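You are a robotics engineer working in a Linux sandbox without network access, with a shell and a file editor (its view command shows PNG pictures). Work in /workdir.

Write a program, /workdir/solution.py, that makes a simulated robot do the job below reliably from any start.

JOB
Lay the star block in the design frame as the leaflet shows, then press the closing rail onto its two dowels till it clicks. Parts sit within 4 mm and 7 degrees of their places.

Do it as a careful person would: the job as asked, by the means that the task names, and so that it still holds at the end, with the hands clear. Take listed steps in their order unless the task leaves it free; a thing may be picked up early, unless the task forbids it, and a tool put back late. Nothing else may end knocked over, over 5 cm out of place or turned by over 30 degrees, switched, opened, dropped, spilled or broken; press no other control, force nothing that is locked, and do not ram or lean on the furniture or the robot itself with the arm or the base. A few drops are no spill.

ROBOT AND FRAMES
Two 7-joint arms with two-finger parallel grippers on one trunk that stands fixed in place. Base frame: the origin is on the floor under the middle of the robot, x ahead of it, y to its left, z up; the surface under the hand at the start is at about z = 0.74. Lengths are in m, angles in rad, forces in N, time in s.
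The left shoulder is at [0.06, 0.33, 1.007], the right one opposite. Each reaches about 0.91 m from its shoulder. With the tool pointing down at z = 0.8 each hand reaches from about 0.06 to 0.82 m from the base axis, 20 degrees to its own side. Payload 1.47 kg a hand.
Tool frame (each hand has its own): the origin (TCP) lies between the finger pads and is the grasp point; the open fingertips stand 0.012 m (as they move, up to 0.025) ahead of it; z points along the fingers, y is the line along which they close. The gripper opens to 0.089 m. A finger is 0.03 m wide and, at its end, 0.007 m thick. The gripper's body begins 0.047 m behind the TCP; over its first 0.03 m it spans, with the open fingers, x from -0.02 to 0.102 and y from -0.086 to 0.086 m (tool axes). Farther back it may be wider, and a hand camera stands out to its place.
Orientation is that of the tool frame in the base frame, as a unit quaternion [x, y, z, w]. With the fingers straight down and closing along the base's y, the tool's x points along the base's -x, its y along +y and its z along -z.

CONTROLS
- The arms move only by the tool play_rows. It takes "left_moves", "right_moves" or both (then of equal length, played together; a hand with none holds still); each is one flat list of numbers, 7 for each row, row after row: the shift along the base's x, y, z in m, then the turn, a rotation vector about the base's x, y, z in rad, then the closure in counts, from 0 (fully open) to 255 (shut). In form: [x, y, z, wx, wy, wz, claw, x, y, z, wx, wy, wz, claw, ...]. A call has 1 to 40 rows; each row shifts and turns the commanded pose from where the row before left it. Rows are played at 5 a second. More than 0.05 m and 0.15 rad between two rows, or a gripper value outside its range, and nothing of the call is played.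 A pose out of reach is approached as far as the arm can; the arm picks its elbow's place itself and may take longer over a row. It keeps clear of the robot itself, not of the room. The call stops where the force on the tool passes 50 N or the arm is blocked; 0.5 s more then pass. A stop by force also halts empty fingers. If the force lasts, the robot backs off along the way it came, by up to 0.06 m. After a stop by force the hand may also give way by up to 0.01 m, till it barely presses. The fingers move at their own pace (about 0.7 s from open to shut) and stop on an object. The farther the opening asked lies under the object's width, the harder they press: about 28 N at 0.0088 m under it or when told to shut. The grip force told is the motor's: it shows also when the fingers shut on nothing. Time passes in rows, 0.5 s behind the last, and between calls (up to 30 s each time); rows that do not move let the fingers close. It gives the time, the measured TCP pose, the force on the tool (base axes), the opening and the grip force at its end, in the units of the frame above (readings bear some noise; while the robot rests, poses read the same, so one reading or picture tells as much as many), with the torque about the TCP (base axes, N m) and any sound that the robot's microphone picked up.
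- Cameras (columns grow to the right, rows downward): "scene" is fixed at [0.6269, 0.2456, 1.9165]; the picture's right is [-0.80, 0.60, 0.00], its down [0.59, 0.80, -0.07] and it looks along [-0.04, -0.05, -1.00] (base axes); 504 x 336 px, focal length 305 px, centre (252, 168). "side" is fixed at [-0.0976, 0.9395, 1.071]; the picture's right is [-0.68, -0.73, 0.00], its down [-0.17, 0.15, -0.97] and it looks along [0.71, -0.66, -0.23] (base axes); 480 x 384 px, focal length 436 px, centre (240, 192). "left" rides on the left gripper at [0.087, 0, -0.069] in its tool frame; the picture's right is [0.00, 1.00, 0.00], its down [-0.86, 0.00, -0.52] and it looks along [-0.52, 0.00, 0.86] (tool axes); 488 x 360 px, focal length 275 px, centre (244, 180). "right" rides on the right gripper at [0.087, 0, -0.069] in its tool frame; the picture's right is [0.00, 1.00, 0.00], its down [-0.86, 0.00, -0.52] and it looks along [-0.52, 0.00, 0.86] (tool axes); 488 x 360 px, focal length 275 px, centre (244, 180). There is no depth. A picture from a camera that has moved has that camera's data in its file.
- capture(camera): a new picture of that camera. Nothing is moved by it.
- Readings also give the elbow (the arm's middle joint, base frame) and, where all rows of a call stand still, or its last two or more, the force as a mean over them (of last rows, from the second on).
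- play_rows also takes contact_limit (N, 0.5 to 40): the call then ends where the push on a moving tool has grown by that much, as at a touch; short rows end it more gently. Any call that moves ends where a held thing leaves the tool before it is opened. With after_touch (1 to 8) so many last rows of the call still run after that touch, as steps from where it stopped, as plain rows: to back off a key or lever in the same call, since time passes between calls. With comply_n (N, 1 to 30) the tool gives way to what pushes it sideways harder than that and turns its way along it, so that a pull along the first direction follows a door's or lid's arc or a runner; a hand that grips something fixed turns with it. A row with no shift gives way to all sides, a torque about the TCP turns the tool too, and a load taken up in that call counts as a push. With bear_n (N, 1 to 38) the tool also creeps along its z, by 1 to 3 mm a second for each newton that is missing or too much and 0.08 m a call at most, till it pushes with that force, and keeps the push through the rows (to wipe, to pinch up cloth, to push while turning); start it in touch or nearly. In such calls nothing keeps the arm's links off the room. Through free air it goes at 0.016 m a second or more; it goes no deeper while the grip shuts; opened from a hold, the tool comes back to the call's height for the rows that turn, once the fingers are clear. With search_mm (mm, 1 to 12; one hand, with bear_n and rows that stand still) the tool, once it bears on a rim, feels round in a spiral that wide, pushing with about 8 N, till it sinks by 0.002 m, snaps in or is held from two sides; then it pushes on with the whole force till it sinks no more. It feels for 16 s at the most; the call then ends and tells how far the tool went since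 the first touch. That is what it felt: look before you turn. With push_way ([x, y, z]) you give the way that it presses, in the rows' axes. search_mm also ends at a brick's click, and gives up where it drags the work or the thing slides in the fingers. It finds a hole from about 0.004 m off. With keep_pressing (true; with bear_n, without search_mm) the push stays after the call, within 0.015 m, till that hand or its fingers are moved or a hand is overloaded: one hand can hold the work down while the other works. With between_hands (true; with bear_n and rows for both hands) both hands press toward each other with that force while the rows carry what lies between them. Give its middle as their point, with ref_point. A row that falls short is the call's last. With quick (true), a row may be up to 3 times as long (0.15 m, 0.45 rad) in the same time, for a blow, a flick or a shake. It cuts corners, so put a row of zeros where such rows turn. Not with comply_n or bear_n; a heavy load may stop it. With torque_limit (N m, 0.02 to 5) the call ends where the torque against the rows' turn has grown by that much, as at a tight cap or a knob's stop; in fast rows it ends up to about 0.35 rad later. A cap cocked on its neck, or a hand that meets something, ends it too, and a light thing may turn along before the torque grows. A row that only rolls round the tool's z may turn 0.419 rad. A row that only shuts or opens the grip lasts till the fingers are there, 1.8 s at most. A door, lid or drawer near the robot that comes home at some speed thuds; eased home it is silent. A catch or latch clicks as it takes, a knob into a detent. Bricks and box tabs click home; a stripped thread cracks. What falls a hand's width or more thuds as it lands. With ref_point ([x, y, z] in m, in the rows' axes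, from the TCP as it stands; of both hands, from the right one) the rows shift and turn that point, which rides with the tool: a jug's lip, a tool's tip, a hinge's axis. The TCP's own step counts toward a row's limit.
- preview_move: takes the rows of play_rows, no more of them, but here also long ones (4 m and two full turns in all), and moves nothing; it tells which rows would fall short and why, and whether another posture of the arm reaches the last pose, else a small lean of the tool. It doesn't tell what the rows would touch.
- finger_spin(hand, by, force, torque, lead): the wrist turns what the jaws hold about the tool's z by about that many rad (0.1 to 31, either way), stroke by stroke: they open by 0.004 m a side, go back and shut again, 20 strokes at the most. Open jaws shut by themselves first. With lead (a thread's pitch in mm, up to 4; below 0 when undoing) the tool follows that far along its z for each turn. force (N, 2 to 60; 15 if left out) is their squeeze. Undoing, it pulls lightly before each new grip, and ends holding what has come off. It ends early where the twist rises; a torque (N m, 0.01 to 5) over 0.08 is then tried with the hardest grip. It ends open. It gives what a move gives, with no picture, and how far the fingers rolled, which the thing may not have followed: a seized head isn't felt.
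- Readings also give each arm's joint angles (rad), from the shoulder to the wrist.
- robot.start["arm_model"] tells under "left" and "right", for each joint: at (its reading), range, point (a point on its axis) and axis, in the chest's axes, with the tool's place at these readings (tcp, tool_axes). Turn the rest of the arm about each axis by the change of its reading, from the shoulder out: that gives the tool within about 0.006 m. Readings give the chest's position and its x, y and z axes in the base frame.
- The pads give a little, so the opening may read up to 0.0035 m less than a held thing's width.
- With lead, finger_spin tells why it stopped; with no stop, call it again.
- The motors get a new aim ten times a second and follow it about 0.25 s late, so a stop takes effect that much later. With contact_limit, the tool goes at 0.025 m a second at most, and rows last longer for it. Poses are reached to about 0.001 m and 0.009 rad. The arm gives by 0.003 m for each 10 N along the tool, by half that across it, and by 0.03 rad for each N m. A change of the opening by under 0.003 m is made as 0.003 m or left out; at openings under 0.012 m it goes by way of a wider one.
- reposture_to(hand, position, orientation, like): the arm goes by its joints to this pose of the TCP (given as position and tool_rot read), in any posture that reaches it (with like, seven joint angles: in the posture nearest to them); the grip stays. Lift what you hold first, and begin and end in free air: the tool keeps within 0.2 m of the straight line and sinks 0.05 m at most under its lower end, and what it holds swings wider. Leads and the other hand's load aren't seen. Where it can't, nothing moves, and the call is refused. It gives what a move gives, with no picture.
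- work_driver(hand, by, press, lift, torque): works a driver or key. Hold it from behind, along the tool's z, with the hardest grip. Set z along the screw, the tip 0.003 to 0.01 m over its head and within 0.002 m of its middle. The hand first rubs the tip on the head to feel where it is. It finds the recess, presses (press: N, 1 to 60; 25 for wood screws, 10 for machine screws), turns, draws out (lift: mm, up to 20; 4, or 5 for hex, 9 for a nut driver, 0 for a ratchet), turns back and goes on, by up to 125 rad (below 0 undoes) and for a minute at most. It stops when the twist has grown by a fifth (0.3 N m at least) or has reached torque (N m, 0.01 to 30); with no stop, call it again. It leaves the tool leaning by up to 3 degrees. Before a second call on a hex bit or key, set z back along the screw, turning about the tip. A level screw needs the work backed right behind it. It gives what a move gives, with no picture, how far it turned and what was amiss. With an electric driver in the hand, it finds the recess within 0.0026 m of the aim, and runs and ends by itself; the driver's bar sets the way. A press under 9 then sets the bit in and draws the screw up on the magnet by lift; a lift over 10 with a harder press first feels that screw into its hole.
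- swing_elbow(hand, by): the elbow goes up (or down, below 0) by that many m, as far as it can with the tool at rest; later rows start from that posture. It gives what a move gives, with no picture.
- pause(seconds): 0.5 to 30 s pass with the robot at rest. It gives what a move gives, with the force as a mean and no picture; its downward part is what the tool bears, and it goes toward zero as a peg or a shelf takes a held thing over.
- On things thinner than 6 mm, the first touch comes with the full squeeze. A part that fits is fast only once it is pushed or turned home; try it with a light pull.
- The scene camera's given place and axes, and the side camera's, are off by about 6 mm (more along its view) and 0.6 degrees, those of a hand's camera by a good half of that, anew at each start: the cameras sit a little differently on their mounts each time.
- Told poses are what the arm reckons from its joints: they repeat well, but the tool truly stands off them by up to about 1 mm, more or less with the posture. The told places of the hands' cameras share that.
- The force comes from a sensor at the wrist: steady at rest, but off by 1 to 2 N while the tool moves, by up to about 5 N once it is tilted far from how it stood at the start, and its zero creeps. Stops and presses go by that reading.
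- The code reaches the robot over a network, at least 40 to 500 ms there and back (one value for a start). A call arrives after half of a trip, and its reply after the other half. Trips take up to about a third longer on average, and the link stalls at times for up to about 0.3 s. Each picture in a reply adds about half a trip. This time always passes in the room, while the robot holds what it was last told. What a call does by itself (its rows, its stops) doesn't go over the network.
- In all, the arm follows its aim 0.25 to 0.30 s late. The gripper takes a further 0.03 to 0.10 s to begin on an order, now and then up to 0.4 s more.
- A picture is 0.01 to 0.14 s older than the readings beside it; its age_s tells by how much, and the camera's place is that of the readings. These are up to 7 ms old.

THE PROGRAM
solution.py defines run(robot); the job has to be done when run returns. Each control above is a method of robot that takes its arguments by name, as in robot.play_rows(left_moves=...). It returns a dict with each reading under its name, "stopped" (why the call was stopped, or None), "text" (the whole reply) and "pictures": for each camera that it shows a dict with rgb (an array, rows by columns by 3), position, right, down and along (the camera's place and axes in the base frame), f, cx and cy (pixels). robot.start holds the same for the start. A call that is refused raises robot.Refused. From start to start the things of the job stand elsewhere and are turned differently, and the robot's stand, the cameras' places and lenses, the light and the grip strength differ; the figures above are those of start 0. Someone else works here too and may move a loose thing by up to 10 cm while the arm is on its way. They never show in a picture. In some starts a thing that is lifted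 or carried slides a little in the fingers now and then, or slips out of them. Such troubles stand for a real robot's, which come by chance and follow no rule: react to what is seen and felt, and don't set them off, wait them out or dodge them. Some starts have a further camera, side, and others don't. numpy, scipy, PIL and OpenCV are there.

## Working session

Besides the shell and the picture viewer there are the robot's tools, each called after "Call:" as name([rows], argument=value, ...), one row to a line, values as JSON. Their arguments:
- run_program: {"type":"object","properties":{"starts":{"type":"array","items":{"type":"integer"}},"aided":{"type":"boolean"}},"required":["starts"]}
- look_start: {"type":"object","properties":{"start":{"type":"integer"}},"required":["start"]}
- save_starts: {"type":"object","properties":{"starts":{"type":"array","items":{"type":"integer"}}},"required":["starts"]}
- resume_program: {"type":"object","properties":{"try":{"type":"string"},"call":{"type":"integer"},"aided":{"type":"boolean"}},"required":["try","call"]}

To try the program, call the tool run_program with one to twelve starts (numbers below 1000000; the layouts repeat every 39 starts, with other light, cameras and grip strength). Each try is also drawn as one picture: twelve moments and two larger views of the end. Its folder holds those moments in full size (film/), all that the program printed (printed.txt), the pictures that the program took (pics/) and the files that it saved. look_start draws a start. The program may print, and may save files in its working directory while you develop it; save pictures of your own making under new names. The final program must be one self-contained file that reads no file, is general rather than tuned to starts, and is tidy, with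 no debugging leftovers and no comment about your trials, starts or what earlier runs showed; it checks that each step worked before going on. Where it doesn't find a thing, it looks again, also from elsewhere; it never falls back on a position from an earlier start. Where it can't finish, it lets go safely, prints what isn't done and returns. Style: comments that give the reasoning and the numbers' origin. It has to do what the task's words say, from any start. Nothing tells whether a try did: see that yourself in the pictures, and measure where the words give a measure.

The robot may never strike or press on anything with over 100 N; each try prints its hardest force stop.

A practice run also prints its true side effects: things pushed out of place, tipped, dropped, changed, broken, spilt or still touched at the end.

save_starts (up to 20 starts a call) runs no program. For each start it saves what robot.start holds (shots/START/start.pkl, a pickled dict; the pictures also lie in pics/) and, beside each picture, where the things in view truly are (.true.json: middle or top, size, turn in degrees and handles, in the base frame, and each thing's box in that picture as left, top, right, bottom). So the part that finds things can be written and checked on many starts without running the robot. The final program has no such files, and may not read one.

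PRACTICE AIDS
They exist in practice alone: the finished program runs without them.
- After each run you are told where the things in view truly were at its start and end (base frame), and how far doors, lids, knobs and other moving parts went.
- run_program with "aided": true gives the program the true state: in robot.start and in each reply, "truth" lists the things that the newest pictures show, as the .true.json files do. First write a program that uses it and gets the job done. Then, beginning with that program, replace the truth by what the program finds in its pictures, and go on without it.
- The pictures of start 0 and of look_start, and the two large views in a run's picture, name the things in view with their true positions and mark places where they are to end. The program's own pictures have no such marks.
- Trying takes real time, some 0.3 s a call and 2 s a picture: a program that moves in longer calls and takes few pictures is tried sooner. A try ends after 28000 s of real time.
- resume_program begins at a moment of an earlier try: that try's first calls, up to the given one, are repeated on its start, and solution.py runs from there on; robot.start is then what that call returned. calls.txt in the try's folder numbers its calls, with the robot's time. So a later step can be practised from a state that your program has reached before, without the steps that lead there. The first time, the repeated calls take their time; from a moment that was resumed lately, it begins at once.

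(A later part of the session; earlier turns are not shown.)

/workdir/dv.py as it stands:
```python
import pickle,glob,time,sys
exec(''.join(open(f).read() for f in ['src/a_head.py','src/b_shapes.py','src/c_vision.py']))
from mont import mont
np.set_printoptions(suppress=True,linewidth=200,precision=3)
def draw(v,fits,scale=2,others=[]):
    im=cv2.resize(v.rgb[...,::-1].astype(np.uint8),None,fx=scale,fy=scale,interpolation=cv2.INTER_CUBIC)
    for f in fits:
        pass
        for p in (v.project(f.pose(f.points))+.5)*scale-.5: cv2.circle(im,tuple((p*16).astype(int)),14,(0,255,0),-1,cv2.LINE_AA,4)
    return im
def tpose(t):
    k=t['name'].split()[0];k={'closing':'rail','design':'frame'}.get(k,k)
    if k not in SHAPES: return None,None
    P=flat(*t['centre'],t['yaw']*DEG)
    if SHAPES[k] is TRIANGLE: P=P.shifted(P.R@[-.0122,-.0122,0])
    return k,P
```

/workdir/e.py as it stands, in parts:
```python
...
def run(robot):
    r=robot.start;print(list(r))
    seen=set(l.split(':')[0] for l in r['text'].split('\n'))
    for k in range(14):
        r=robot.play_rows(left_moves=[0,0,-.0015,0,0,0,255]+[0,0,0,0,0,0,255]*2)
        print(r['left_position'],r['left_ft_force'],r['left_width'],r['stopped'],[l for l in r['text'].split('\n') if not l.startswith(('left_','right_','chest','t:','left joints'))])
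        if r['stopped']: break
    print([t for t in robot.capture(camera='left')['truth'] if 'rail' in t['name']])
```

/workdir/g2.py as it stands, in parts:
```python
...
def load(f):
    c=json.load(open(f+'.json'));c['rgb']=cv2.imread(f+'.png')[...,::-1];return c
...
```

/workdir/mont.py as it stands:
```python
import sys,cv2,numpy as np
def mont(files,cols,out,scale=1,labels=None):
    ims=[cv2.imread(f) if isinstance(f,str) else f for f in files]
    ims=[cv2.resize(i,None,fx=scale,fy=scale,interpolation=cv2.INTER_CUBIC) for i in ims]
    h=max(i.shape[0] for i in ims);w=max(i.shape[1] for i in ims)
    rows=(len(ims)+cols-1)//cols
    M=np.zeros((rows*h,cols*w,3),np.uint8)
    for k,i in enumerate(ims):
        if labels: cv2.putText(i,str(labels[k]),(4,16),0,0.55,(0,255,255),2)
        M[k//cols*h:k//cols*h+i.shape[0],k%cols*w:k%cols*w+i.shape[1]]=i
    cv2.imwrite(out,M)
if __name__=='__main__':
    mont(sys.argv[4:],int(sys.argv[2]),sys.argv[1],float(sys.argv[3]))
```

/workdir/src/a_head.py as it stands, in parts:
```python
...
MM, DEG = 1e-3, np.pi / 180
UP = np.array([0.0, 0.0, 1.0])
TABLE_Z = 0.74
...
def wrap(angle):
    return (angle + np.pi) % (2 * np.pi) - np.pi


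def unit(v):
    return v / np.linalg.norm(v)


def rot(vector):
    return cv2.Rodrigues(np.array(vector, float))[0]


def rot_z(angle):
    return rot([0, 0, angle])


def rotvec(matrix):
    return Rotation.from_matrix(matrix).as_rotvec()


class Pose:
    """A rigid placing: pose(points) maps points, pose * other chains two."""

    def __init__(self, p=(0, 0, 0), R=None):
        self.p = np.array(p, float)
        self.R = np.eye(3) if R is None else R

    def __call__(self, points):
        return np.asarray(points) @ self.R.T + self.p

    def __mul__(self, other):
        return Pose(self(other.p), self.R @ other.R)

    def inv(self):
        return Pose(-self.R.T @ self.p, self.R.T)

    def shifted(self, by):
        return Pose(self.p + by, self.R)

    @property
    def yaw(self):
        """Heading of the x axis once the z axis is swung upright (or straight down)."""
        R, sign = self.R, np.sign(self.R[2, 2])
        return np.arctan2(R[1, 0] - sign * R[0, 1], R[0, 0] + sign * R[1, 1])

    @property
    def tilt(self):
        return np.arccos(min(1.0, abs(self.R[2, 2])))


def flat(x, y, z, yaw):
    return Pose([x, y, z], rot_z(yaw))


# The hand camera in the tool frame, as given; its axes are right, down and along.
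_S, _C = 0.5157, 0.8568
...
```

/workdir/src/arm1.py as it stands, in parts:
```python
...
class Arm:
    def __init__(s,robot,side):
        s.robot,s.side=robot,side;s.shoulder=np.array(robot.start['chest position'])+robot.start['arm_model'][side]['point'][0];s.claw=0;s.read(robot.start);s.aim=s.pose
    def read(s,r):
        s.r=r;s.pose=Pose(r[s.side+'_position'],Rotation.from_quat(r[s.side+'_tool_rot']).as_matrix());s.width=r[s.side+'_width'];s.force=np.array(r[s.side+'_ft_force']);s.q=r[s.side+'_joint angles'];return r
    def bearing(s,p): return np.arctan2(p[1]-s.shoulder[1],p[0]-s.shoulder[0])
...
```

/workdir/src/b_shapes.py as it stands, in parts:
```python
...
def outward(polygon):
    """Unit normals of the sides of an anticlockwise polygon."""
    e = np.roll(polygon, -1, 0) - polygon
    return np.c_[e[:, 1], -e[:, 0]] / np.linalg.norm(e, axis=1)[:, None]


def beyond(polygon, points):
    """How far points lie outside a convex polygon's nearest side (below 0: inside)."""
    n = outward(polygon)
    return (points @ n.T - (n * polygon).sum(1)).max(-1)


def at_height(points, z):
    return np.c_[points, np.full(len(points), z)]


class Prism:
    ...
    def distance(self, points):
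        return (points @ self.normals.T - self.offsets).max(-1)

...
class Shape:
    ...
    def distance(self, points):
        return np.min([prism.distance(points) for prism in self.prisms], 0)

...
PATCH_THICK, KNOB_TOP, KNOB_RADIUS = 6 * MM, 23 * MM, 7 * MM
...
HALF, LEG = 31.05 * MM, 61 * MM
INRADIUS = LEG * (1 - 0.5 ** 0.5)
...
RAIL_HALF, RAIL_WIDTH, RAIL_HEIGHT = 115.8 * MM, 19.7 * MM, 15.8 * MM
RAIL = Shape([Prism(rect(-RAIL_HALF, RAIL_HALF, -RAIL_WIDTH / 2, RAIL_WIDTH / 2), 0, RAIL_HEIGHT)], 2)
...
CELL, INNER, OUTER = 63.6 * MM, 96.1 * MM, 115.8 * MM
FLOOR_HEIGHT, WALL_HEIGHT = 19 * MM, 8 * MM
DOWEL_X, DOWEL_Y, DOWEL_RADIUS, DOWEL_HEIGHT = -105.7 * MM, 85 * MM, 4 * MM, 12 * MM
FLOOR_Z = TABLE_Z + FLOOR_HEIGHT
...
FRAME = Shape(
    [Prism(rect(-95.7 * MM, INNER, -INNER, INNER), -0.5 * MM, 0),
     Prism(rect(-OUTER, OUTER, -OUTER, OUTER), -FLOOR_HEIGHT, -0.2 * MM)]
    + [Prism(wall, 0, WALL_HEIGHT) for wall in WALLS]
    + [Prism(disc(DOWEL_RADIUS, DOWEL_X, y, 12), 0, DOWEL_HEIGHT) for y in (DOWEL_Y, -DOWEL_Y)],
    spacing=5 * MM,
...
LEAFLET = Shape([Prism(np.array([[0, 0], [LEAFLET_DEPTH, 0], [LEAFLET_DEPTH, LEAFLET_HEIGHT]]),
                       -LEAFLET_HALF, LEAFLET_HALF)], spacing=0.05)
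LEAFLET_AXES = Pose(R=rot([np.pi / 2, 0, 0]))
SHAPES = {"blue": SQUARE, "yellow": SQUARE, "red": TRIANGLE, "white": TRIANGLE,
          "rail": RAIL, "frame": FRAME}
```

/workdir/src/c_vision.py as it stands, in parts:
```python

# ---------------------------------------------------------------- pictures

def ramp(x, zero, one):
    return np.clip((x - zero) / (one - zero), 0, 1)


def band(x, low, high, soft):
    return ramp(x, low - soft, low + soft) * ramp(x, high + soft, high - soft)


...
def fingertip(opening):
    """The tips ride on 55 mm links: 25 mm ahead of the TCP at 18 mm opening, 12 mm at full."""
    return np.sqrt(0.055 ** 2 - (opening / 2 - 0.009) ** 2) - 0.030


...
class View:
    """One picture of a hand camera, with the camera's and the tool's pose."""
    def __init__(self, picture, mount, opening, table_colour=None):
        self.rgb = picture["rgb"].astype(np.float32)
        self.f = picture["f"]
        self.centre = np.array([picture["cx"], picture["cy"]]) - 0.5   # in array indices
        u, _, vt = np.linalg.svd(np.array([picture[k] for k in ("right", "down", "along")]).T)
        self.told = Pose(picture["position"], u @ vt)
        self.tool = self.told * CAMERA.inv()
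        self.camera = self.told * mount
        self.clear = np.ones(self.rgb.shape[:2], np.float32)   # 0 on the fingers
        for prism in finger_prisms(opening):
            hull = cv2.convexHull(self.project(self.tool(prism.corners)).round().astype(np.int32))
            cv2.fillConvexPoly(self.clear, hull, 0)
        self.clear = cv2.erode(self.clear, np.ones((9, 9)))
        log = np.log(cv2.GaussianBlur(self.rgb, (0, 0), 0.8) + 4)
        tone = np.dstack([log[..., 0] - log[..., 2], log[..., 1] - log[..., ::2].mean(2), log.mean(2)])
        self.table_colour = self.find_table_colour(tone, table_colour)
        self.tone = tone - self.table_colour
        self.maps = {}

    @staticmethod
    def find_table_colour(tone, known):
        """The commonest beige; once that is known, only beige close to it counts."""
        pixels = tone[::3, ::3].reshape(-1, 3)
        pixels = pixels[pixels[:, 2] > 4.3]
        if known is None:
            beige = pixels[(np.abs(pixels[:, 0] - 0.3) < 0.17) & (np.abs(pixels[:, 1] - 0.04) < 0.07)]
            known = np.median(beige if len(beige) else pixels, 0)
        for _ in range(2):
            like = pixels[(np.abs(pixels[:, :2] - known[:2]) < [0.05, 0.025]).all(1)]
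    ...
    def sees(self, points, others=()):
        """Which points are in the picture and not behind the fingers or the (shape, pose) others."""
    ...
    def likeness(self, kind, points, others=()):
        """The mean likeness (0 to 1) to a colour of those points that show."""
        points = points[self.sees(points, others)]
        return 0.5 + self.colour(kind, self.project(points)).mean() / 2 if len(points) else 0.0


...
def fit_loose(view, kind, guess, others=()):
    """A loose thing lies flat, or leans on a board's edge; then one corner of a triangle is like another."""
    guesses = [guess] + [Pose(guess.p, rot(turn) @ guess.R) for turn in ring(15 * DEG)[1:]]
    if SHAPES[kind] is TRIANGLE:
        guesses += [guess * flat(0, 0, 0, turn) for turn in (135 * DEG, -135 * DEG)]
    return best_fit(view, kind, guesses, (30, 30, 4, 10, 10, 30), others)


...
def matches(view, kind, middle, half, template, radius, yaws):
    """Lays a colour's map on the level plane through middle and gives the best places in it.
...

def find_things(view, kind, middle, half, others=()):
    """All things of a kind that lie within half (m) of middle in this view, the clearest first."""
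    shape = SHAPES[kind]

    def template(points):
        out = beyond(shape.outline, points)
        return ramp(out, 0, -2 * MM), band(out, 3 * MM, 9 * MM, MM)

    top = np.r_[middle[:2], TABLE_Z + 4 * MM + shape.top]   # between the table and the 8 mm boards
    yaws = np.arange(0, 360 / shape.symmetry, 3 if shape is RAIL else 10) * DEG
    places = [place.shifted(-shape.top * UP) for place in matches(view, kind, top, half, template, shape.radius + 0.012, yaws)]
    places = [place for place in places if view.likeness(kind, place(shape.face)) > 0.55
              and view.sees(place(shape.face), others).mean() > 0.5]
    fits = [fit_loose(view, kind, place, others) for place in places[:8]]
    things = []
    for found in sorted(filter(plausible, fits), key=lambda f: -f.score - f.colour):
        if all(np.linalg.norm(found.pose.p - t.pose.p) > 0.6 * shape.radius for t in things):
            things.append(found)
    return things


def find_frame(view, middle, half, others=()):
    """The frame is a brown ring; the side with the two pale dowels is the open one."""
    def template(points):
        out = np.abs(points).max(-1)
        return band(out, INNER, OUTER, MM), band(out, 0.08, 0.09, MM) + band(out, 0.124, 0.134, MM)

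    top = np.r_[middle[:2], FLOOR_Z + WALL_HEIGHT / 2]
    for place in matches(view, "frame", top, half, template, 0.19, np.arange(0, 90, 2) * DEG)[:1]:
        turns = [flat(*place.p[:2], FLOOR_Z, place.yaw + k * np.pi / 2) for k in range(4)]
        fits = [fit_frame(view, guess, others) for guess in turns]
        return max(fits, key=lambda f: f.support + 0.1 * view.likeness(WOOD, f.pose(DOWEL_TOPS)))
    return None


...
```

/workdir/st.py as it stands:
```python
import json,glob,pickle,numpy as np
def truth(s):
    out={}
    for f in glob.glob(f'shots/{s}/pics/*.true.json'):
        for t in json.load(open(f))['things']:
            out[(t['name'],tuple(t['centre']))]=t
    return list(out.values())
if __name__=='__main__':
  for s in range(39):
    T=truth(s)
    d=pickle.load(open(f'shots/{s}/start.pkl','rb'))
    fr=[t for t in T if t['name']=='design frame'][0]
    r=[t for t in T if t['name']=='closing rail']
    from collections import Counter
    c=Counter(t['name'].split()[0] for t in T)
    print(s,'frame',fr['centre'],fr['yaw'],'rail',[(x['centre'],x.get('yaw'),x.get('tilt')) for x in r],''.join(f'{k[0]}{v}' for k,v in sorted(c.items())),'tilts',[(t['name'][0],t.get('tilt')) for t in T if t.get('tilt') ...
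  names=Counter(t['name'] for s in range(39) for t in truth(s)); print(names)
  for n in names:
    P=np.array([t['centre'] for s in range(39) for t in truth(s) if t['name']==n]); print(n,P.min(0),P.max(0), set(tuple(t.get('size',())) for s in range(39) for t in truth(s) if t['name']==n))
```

```bash
cd /workdir && python - <<'EOF'
a=open('src/a_head.py').read()
a=a.replace("""    @property
    def yaw(self):""",'''    def raised(self, by):
        return self.shifted(by * UP)

    def backed(self, by):
        """A tool pose drawn back along its fingers."""
        return self.shifted(-by * self.R[:, 2])

    def near(self, other, shift, turn):
        return np.linalg.norm(self.p - other.p) < shift and np.linalg.norm(rotvec(self.R @ other.R.T)) < turn

    @property
    def yaw(self):''')
a=a[:a.index("# The hand camera in the tool frame")]+'''# The hand camera in the tool frame, as given: its axes are right, down and along,
# and it looks 31 degrees back toward the fingers.
CAMERA_PITCH = np.arctan2(0.5157, 0.8568)
CAMERA = Pose([0.087, 0, -0.069], rot([0, -CAMERA_PITCH, 0]) @ rot_z(np.pi / 2))
DEBUG = False
'''
open('src/a_head.py','w').write(a)
b=open('src/b_shapes.py').read()
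b=b.replace("""    @staticmethod
    def along""",'''    def turns(self, pose):
        """The poses in which the shape looks the same."""
        return [pose * flat(0, 0, 0, 2 * np.pi * k / self.symmetry) for k in range(self.symmetry)]

    def turned_like(self, pose, other):
        return min(self.turns(pose), key=lambda turn: abs(wrap(turn.yaw - other.yaw)))

    @staticmethod
    def along''')
b+='''

def star_block():
    """The leaflet's steps in their order, as (kind, pose in the frame): far row, middle row, near row.

    Cells count from -1 to 1, away from the open side and to the left. A split cell is
    given by the corner that holds its red triangle's right angle; the white one is opposite.
    """
    red_corners = {(1, 0): (-1, -1), (0, 1): (1, -1), (0, -1): (-1, 1), (-1, 0): (1, 1)}
    slots = []
    for row in (1, 0, -1):
        for column in (1, -1, 0):   # the middle one last: it then has the whole row's slack
            # About 1 mm toward the walls leaves room for what comes later, the rail too.
            x, y = row * CELL + (0.8 - 0.3 * row) * MM, column * (CELL + 0.4 * MM)
            if (row, column) not in red_corners:
                slots.append(("blue" if row else "yellow", flat(x, y, 0, 0)))
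                continue
            red = np.array(red_corners[row, column])
            for kind, corner in sorted((("red", red), ("white", -red)), key=lambda half: -half[1][0]):
                knob = [x, y] + corner * (HALF - INRADIUS)
                slots.append((kind, flat(*knob, 0, np.arctan2(-corner[1], -corner[0]) - np.pi / 4)))
    return slots


SLOTS = star_block()
RAIL_PLACE = flat(DOWEL_X, 0, 0, np.pi / 2)


def gaps(polygon, other, shifts):
    """The gap between two convex polygons, for each shift of the first (below 0: overlap)."""
    def widest(a, b, by):
        n = outward(a)
        return ((b @ n.T).min(0) - (n * a).sum(1) + by @ n.T).max(1)
    return np.maximum(widest(other, polygon, shifts), widest(polygon, other, -shifts))


def footprint(shape, pose):
    return pose(at_height(shape.outline, 0))[:, :2]
'''
open('src/b_shapes.py','w').write(b)
c=open('src/c_vision.py').read()
i=c.index("def find_things");j=c.index("def find_frame")
c=c[:i]+'''def find_things(view, kind, middle, half, frame, others=()):
    """All things of a kind that lie within half (m) of middle in this view, the clearest first."""
    shape = SHAPES[kind]

    def template(points):
        out = beyond(shape.outline, points)
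        return ramp(out, 0, -2 * MM), band(out, 3 * MM, 9 * MM, MM)

    def resting(top):
        """The pose under a top face; over the frame, the same sight line ends higher."""
        sight = top.p - view.camera.p
        higher = top.shifted(sight / sight[2] * FLOOR_HEIGHT)
        return (higher if np.abs(frame.inv()(higher.p)[:2]).max() < OUTER else top).raised(-shape.top)

    level = np.r_[middle[:2], TABLE_Z + 4 * MM + shape.top]   # between the table and the 8 mm boards
    yaws = np.arange(0, 360 / shape.symmetry, 3 if shape is RAIL else 10) * DEG
    places = [place for place in map(resting, matches(view, kind, level, half, template, shape.radius + 0.012, yaws))
              if view.likeness(kind, place(shape.face)) > 0.55 and view.sees(place(shape.face), others).mean() > 0.5]
    fits = [fit_loose(view, kind, place, others) for place in places[:8]]
    things = []
    for found in sorted(filter(plausible, fits), key=lambda f: -f.score - f.colour):
        if all(np.linalg.norm(found.pose.p - t.pose.p) > 0.6 * shape.radius for t in things):
            things.append(found)
    return things


'''+c[j:]
open('src/c_vision.py','w').write(c)
EOF
cat > src/d_arm.py <<'EOF'


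# ---------------------------------------------------------------- the arms

class Setback(Exception):
    """A step did not go as planned; the job has to look again."""


FULL_OPENING = 0.0888
STRETCH_LIMIT = 0.642     # of 0.649 m from shoulder to wrist with a straight elbow
TWIST_LIMIT = 155 * DEG   # the last joint ends at 175 degrees


def tool_axes(heading, pitch=0.0):
    """Fingers down, with the camera toward heading; pitch leans the fingers that way."""
    return rot_z(heading) @ np.diag([1.0, -1.0, -1.0]) @ rot([0, pitch, 0])


class Arm:
    def __init__(self, robot, side):
        self.robot, self.side = robot, side
        self.sign = 1 if side == "left" else -1
        self.shoulder = np.add(robot.start["chest position"], robot.start["arm_model"][side]["point"][0])
        rest = np.array([0.33, 0.56 * self.sign, 1.05])   # high up, out of the other arm's way
        self.rest, self.rest_joints = Pose(rest, tool_axes(self.bearing(rest))), None
        self.mount, self.table_colour = Pose(), None
        self.closure, self.sounds = 0, []
        self.load = self.held = None   # the kind of thing in the fingers, and its pose in the tool frame
        self.read(robot.start)

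    def listen(self, reply):
        self.sounds += [line for line in reply["text"].splitlines() if line.startswith("heard")]
        return reply

    def read(self, reply):
        own = {key[len(self.side) + 1:]: value for key, value in reply.items() if key.startswith(self.side)}
        self.pose = Pose(own["position"], Rotation.from_quat(own["tool_rot"]).as_matrix())
        self.opening, self.force, self.joints = own["width"], np.array(own["ft_force"]), own["joint angles"]
        return self.listen(reply)

    def look(self):
        picture = self.listen(self.robot.capture(camera=self.side))["pictures"][self.side]
        view = View(picture, self.mount, self.opening, self.table_colour)
        if self.table_colour is None:
            self.table_colour = view.table_colour
        return view

    def bearing(self, point):
        return np.arctan2(point[1] - self.shoulder[1], point[0] - self.shoulder[0])

    def twist(self, pose):
        """About the last joint's angle: 0 with the camera on the side away from the shoulder."""
        return wrap(pose.yaw - self.bearing(pose.p))

    def stretch(self, pose):
        """From shoulder to wrist. By the arm model, the wrist is 0.247 m behind the TCP and 0.076 m aside."""
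        to_hand = pose.backed(0.247).p - self.shoulder
        along = to_hand @ pose.R[:, 2]
        return np.hypot(along, np.sqrt(to_hand @ to_hand - along ** 2) - 0.076)

    def reaches(self, pose):
        return self.stretch(pose) < STRETCH_LIMIT and abs(self.twist(pose)) < TWIST_LIMIT

    def viewpoint(self, point, distance, twist=0.0, pitch=CAMERA_PITCH):
        """A tool pose that shows a point just above the picture's middle, or the nearest in reach."""
        R = tool_axes(self.bearing(point) + twist, pitch)
        pose = Pose(point - R @ CAMERA(distance * unit([0, -0.1, 1])), R)
        while self.stretch(pose) > STRETCH_LIMIT - 0.015:
            pose = pose.shifted(0.01 * unit((self.shoulder - pose.p) * [1, 1, 0]))
        return pose

    def way(self, goal, step=0.045):
        """Poses from here to goal, a row apart, turning the way round that the last joint allows."""
        start, joint = self.pose, self.sign * self.joints[6]
        twist = joint + wrap(self.twist(start) - joint)
        turn = self.twist(goal) - twist + wrap(self.bearing(goal.p) - self.bearing(start.p))
        lean = rotvec(rot_z(-turn) @ goal.R @ start.R.T)
        rows = int(max(np.linalg.norm(goal.p - start.p) / step, np.hypot(turn, np.linalg.norm(lean)) / 0.14)) + 1
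        return [Pose(start.p + t * (goal.p - start.p), rot_z(t * turn) @ rot(t * lean) @ start.R)
                for t in np.arange(rows + 1) / rows]

    def play(self, rows, **options):
        """Plays rows of shift and turn; tells whether they ran to their end without a touch."""
        moves = [float(number) for row in rows[:40] for number in (*row, self.closure)]
        stopped = self.read(self.robot.play_rows(**{self.side + "_moves": moves}, **options))["stopped"]
        if stopped and "as much as was asked" not in stopped:
            raise Setback(stopped)
        return not stopped

    def glide(self, goal, step=0.045, **options):
        """One call toward goal; two still rows let the arm catch up with its aim."""
        way = self.way(goal, step)
        rows = [(*(b.p - a.p), *rotvec(b.R @ a.R.T)) for a, b in zip(way, way[1:])]
        return self.play(rows + [np.zeros(6)] * 2, **options)

    def move(self, goal):
        """Through free air. A long way takes more than one call."""
        for _ in range(3):
            self.glide(goal)
            if self.pose.near(goal, 3 * MM, 2 * DEG):
                return
        raise Setback(f"the {self.side} hand fell short of its aim")

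    def feel(self, goal, force, step=2 * MM):
        """Toward goal until something pushes back with force. The stop comes 0.25 s late, hence short rows."""
        return self.glide(goal, step, contact_limit=force)

    def set_opening(self, opening, now=False):
        """Takes effect with the next move, or now, with the arm at rest."""
        self.closure = round(255 * (1 - opening / FULL_OPENING))
        if now:
            self.play([np.zeros(6)] * 2)

    def park(self):
        if self.pose.near(self.rest, 0.02, 0.2):
            return
        try:
            self.move(self.rest)
        except Setback:   # caught in an awkward posture: go by the joints instead
            posture = {"like": self.rest_joints} if self.rest_joints else {}
            self.read(self.robot.reposture_to(hand=self.side, position=self.rest.p.tolist(), **posture,
                                              orientation=Rotation.from_matrix(self.rest.R).as_quat().tolist()))
        self.rest_joints = self.rest_joints or list(self.joints)
EOF
cat > src/e_plan.py <<'EOF'


# ---------------------------------------------------------------- choosing a grasp

HOVER, CLOSE = 0.09, 0.03   # the hand looks from this far behind a grasp
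CARRY_Z = FLOOR_Z + KNOB_TOP + 0.012   # a load's underside just clears the laid knobs, so a slip does no harm
PLAY_TO_PICK, PLAY_TO_LEAVE = 16 * MM, 7 * MM   # the opening, over the width of what is gripped


def grip_width(kind):
    return RAIL_WIDTH if kind == "rail" else 2 * KNOB_RADIUS


def grasp_at(heading, pitch, height, ahead=0.0):
    """A tool pose on a thing, with the fingertips' lowest edge at height over its underside.

    The more the fingers lean, the nearer to their lower corner they take it.
    """
    R = tool_axes(0, pitch)
    tip = fingertip(0.018)
    touch = R @ [-0.012 * min(1, pitch / (40 * DEG)), 0, tip]
    lowest = R @ [-0.015, 0, tip]
    return flat(0, 0, 0, heading) * Pose([ahead - touch[0], 0, height - lowest[2]], R)


def grasps(kind):
    """(cost, tool pose on the thing). Leaning the fingers outward adds up to 0.14 m of reach."""
    pitches = np.array([5, 15, 25, 35, 45]) * DEG
    if kind != "rail":
        return [(pitch ** 2, grasp_at(heading, pitch, PATCH_THICK + 3.5 * MM))
                for heading in np.arange(0, 360, 15) * DEG for pitch in pitches]
    # Off its middle, so that the camera sees one end; high enough to clear the patches beside it.
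    return [(4 * pitch ** 2 + 20 * abs(ahead - 0.04) + 100 * (8 * MM - height), grasp_at(heading, pitch, height, ahead))
            for heading in (0, np.pi) for pitch in (0, *pitches[1:]) for height in (8 * MM, 4 * MM)
            for ahead in (0.04, 0.065, 0.09, -0.05, -0.075)]


def box_points(xs, ys, zs):
    return np.array([[x, s * y, z] for x in xs for y in ys for z in zs for s in (1, -1)])


def hand_points(opening):
    """Points on the fingers, close enough together to meet a knob, and on the palm and the camera."""
    tip, inner = fingertip(opening), opening / 2
    return np.r_[box_points(np.linspace(-0.015, 0.015, 5), (inner, inner + 7 * MM), tip - np.array([0, 0.009, 0.018])),
                 box_points((-0.016, 0, 0.016), (inner + 12 * MM,), tip - np.array([0.02, 0.035])),
                 box_points((-0.02, 0.02), (0, 0.035, 0.07), (-0.047, -0.077)),
                 box_points((-0.045, 0.045), (0, 0.045), (-0.09, -0.15, -0.22)),
                 box_points((0.06, 0.105), (0, 0.04), (-0.047, -0.11))]


def crowding(points, obstacles):
    """A cost for coming within 8 mm of the (shape, pose) obstacles, and within 30 mm of the leaflet."""
    cost = 0.0
    for shape, pose in obstacles:
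        local = pose.inv()(points)
        if shape is LEAFLET:   # it is placed to about 15 mm
            cost += (max(0.03 - shape.distance(local).min(), 0) / 0.012) ** 2
        elif np.linalg.norm(local, axis=1).min() < shape.radius + 0.03:
            gap = shape.distance(local).min()
            cost += ramp(gap, 8 * MM, 0) ** 2 + 20 * ramp(gap, MM, -4 * MM)
    return cost


def strain(arm, grip, lift):
    """A cost for nearing the arm's limits at a tool pose, behind it and over it; infinite beyond them."""
    stretch = max(arm.stretch(pose) for pose in (grip, grip.backed(HOVER), grip.raised(lift)))
    twist = abs(arm.twist(grip))
    if stretch > STRETCH_LIMIT - 0.003 or twist > TWIST_LIMIT - 12 * DEG:
        return np.inf
    return 0.5 * ramp(stretch, 0.58, STRETCH_LIMIT) ** 2 + 0.4 * (twist / (120 * DEG)) ** 4


class Plan:
    def __init__(self, cost, arm, thing, grasp, goal):
        self.cost, self.arm, self.thing, self.grasp, self.goal = cost, arm, thing, grasp, goal
        self.grip = thing.pose * grasp


def choose_plan(arms, thing, goals, obstacles, failed):
    """The cheapest way for one hand to take a thing to one of the (cost, pose) goals, or None.

    failed lists the tool poses at which a pick went wrong; others are preferred.
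    """
    plans = []
    for arm in arms:
        for cost, grasp in grasps(thing.kind):
            grip = thing.pose * grasp
            cost += strain(arm, grip, CARRY_Z - thing.pose.p[2])
            if cost == np.inf:
                continue
            # Staying as the hand is saves a second look.
            cost += 0.15 * (not arm.pose.near(grip.backed(HOVER), 0.03, 12 * DEG))
            cost += sum(grip.near(pose, 0.02, 35 * DEG) for pose in failed)
            plans += [Plan(cost + more + strain(arm, goal * grasp, CARRY_Z - goal.p[2]), arm, thing, grasp, goal)
                      for more, goal in goals]
    picking, leaving = (hand_points(grip_width(thing.kind) + play) for play in (PLAY_TO_PICK, PLAY_TO_LEAVE))
    best = None
    for plan in sorted(plans, key=lambda plan: plan.cost):
        if plan.cost >= (best.cost if best else 25):
            break
        for points, grip in ((picking, plan.grip), (leaving, plan.goal * plan.grasp)):
            plan.cost += crowding(np.concatenate([grip.backed(back)(points) for back in (0, 0.012, CLOSE)]), obstacles)
        if plan.cost < (best.cost if best else 25):
            best = plan
    return best
EOF
sed -i "s#'src/c_vision.py'\]#'src/c_vision.py','src/d_arm.py','src/e_plan.py']#" dv.py
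cat > t9.py <<'EOF'
exec(open('dv.py').read())
from st import truth
from types import SimpleNamespace as NS
print(CAMERA.R.T)
im=np.full((500,500,3),255,np.uint8)
for n,(k,P) in enumerate(SLOTS):
    q=footprint(SHAPES[k],P);uv=(250-q[:,::-1]*2200).astype(np.int32);cv2.fillPoly(im,[uv],{'blue':(255,120,0),'yellow':(0,220,255),'red':(0,0,255),'white':(200,200,200)}[k]);cv2.putText(im,str(n),tuple((250-P.p[1::-1]*2200).astype(int)),0,.6,(0,0,0),2)
cv2.imwrite('v/a.png',im)
for s in range(39):
    d=pickle.load(open(f'shots/{s}/start.pkl','rb'));d.setdefault('text','');arms=[Arm(NS(start=d),x) for x in('left','right')];T=truth(s);t0=time.time()
    things=[];leaf=None
    for t in T:
        k,P=tpose(t)
        if k=='frame': F=flat(*P.p[:2],FLOOR_Z,P.yaw+np.pi/2)
        elif k: things.append(NS(kind=k,pose=P.raised(-.008 if k=='rail' else -.0113)))
        elif 'leaflet' in t['name']: leaf=flat(*t['centre'][:2],.74,(t['yaw']+90)*DEG)*flat(-.0965,0,0,0)
    fixed=[(FRAME,F)]+([(LEAFLET,leaf*LEAFLET_AXES)] if leaf else []);out=[]
    for k,S in SLOTS+[('rail',RAIL_PLACE)]:
        sh=SHAPES[k];goals=[(0,g) for g in sh.turns(F*S)];cands=[t for t in things if t.kind==k]
        if not cands: out.append(k[0]+'?');continue
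        ob=lambda t:fixed+[(SHAPES[o.kind],o.pose) for o in things if o is not t]
        plans=[p for p in(choose_plan(arms,t,goals,ob(t),[]) for t in cands) if p];tag=''
        if not plans or min(p.cost for p in plans)>4:
            st=[(0,flat(.35,0 if k!='rail' else .2,.74,y)) for y in np.arange(0,360/sh.symmetry,45)*DEG];plans=[p for p in(choose_plan(arms,t,st,ob(t),[]) for t in cands) if p];tag='*'
        if not plans: out.append(k[0]+'!!'+str([t.pose.p[:2] for t in cands]));things.remove(cands[0]);continue
        p=min(plans,key=lambda p:p.cost);things.remove(p.thing);fixed.append((sh,F*S))
        if tag:
            t=NS(kind=k,pose=p.goal);p2=choose_plan(arms,t,goals,ob(t)[:len(fixed)-1],[]);tag='*' if p2 and p2.cost<4 else '*!!'
        out.append('%s%s%d%s'%(k[:2] if k=='rail' else k[0],p.arm.side[0].upper(),round(p.grasp.tilt/DEG),tag)+('(%.1f)'%p.cost if p.cost>2 else ''))
    print(s,'' if leaf else 'noleaf',*out,'%.0fs'%(time.time()-t0),flush=True)
EOF
python t9.py
```

```text
[[ 0.     1.     0.   ]
 [-0.857  0.    -0.516]
 [-0.516  0.     0.857]]
0 noleaf bL5 bL5 wL15 rL15 rL15 wL15 wL25 rR15 yL5 bL5 bL5 rR25 wR15 r!![array([0.84, 0.54])] 1s
1 noleaf bL5 bL5 wL15 rL15 rL15 wL5 wR15 rR15 yL5 bL5 bR5 rR25 wR5 raL15 1s
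2 noleaf bL5 bL15 wR15 rR15 rR15 wR15 wR15 rL5 yL5 bL5 bL5 rR15 wR5 raL0 1s
3 noleaf bL5 bL15 wL15 rR25 rL15 wL35 wR15 rR15 yL5 bL5 bL15 rR45 wR25 raL0 1s
4 noleaf bL5 bL5 wL15 rL15 rL15 wL5 wR15 rR5 yL5 bL5 bL5 rR25 wR5 raL0 1s
5 noleaf bL5 bL15 wR25 rR15 rR15 wR15 wR15 rL5 yL5 bL5 bL5 rR15 wR5 r!![array([0.791, 0.328])] 1s
6 noleaf bL5 bL5 wR15 rR5 rR15 wL15 wR15 rR5 yL5 bL5 bL15 rR15 wR5 raL0 1s
7 noleaf bL5 bR5 wR15 rR5 rR15 wR25 wR15 rL5 yL5 bL5 bL5 rR15 wR5 raL0 1s
8 noleaf bL5 bL5 wL15 rR15 rR15 wL5 wR15 rR5 yL5 bL5 bL5 rR15 wR5 raL0 1s
9 noleaf bL5 bR15 wR15 rR5 rR15 wR25 wR15 rR5 yL5 bL5 bL5 rR15 wR15 raL0 1s
10 noleaf bL5 bR5 wR15 rR5 rR15 wR25 wL15 rL5 yL5 bL5 bL5 rR15 wR5 raL0 1s
11  bL5 bR5 wR15 rR5 rR15 wR15 wR15 rL5 yL5 bL5 bL5 rR15 wR5 r!![array([0.805, 0.373])] 1s
12 noleaf bL5 bR15 wL15 rL15 rR15 wL15 wR15 rR15 yL5 bL5 bL5 r!![array([ 0.923, -0.22 ])] wR5 raL15 1s
13 noleaf bL5 bL5 wL15 rR15 rR15 wR15 wR15 rR5 yL5 bL5 bL5 rR15 wR5 raL15 1s
14 noleaf bL5 bR15 wR25 rR25 rR25 wL15 wR15 rL5 yL5 bL5 bL5 rR15 wR15 raL0 1s
15 noleaf bL5 bL5 wL15 rL15 rR35 wL5 wL15 rL5 yL5 bL5 bL15 rR15 wR15 raL0 1s
16 noleaf bL5 bL5 wL15 rL15 rL15 wL15 wR25 rL5 yL5 bL5 bL25 rR35* wR25 raL0 1s
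17 noleaf bL5 bL5 wL15 rL15 rR25 wL5 wR15 rL5 yL5 bL5 bL15 rR15 wR5 raL0 1s
18 noleaf bL5 bL5 wL15 rL15 rL15 wL15 wL15 rL5 yL5 bL5 bL25 r!![array([ 0.888, -0.067])] wR15* raL0 1s
19 noleaf bL5 bL5 wR15 rR5 rR15 wR25 wL15 rR5 yL5 bL5 bL5 rR15 wR5 r!![array([0.775, 0.472])] 1s
20 noleaf bL15 bL15 wL25 rR35 rL15 wL5 wR25 rR15 yL5 bL5 bL5 rR25 wR25 raL0 1s
21 noleaf bL5 bL5 wR15 rR15 rR15 wL5 wR15 rL5 yL5 bL5 bL5 rR15 wR5 raL0 1s
22 noleaf bL5 bL15 wR15 rR15 rR15 wR15 wR15 rR5 yL5 bL5 bL5 rR25 wR5 raL25(2.1) 1s
23 noleaf bL5 bR5 wR15 rR5 rR15 wL5 wR15 rR5 yL5 bL5 bL5 rR25 wR5 raL15 1s
24 noleaf bL5 bL5 wL15 rL15 rL15 wL5 wR15 rR5 yL5 bL5 bL5 rR25 wR5 raL0 1s
25 noleaf bL5 bL5 wL15 rL15 rL25 wL5 wL25 rR15 yL5 bL5 bL5 rR25 wR25 r!![array([0.802, 0.434])] 1s
26 noleaf bL5 bL5 wL15 rR15 rL15 wL5 wR15 rR5 yL5 bL5 bL5 rR15 wR5 raL0 1s
27 noleaf bL5 bL5 wL15 rL15 rL15 wL15 wL25 rL15 yL5 bL5 bL5 rL35 wR15 raL25(2.3) 1s
28 noleaf bL5 bL5 wL15 rL15 rL15 wL5 wL15 rR15 yL5 bL5 bL5 rL45 wR25 raL0 1s
29 noleaf bL5 bL5 wL15 rL15 rL15 wL5 wL25 rR5 yL5 bL5 bL5 rR15 wR5 raL15 1s
30 noleaf bL5 bL5 wL15 rL15 rL25 wL15 wL15 rL5 yL5 bL5 bL15 rR15 wR25 r!![array([0.821, 0.574])] 1s
31 noleaf bL5 bL5 wL15 rL15 rR25 wL5 wR15 rR15 yL5 bL5 bR5 rR45 wR5 raL15 1s
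32 noleaf bL5 bL5 wL15 rL15 rL5 wL5 wL15 rL25 yL5 bL5 bL5 rR25 wR25 raL0 1s
33 noleaf bL5 bR5 wR15 rR15 rR15 wR15 wR15 rR5 yL5 bL5 bL5 rR35 wR5 raL0(2.1) 1s
34 noleaf bL5 bL5 wL15 rL15 rL15 wL5 wL15 rL15 yL5 bL5 bL5 rR45 wR25 raL25(2.4) 1s
35 noleaf bL5 bL5 wL15 rL15 rL15 wL15 wL15 rL15 yL5 bL5 bL5 rR25 wR5 raL15 1s
36 noleaf bL5 bL5 wL15 rL15 rL25 wL15 wR15 rR5 yL5 bL5 bL5 rR15 wR5 raL0 1s
37 noleaf bL5 bR5 wR25 rR15 rR15 wL5 wR15 rR5 yL5 bL5 bL5 rR15 wR5 raL0 1s
38 noleaf bL5 bL15 wL25 rL15 rL35 wL15 wR25 rR15 yL5 bL5 bL5 rR35 wR25 raL35(2.5) 1s
```

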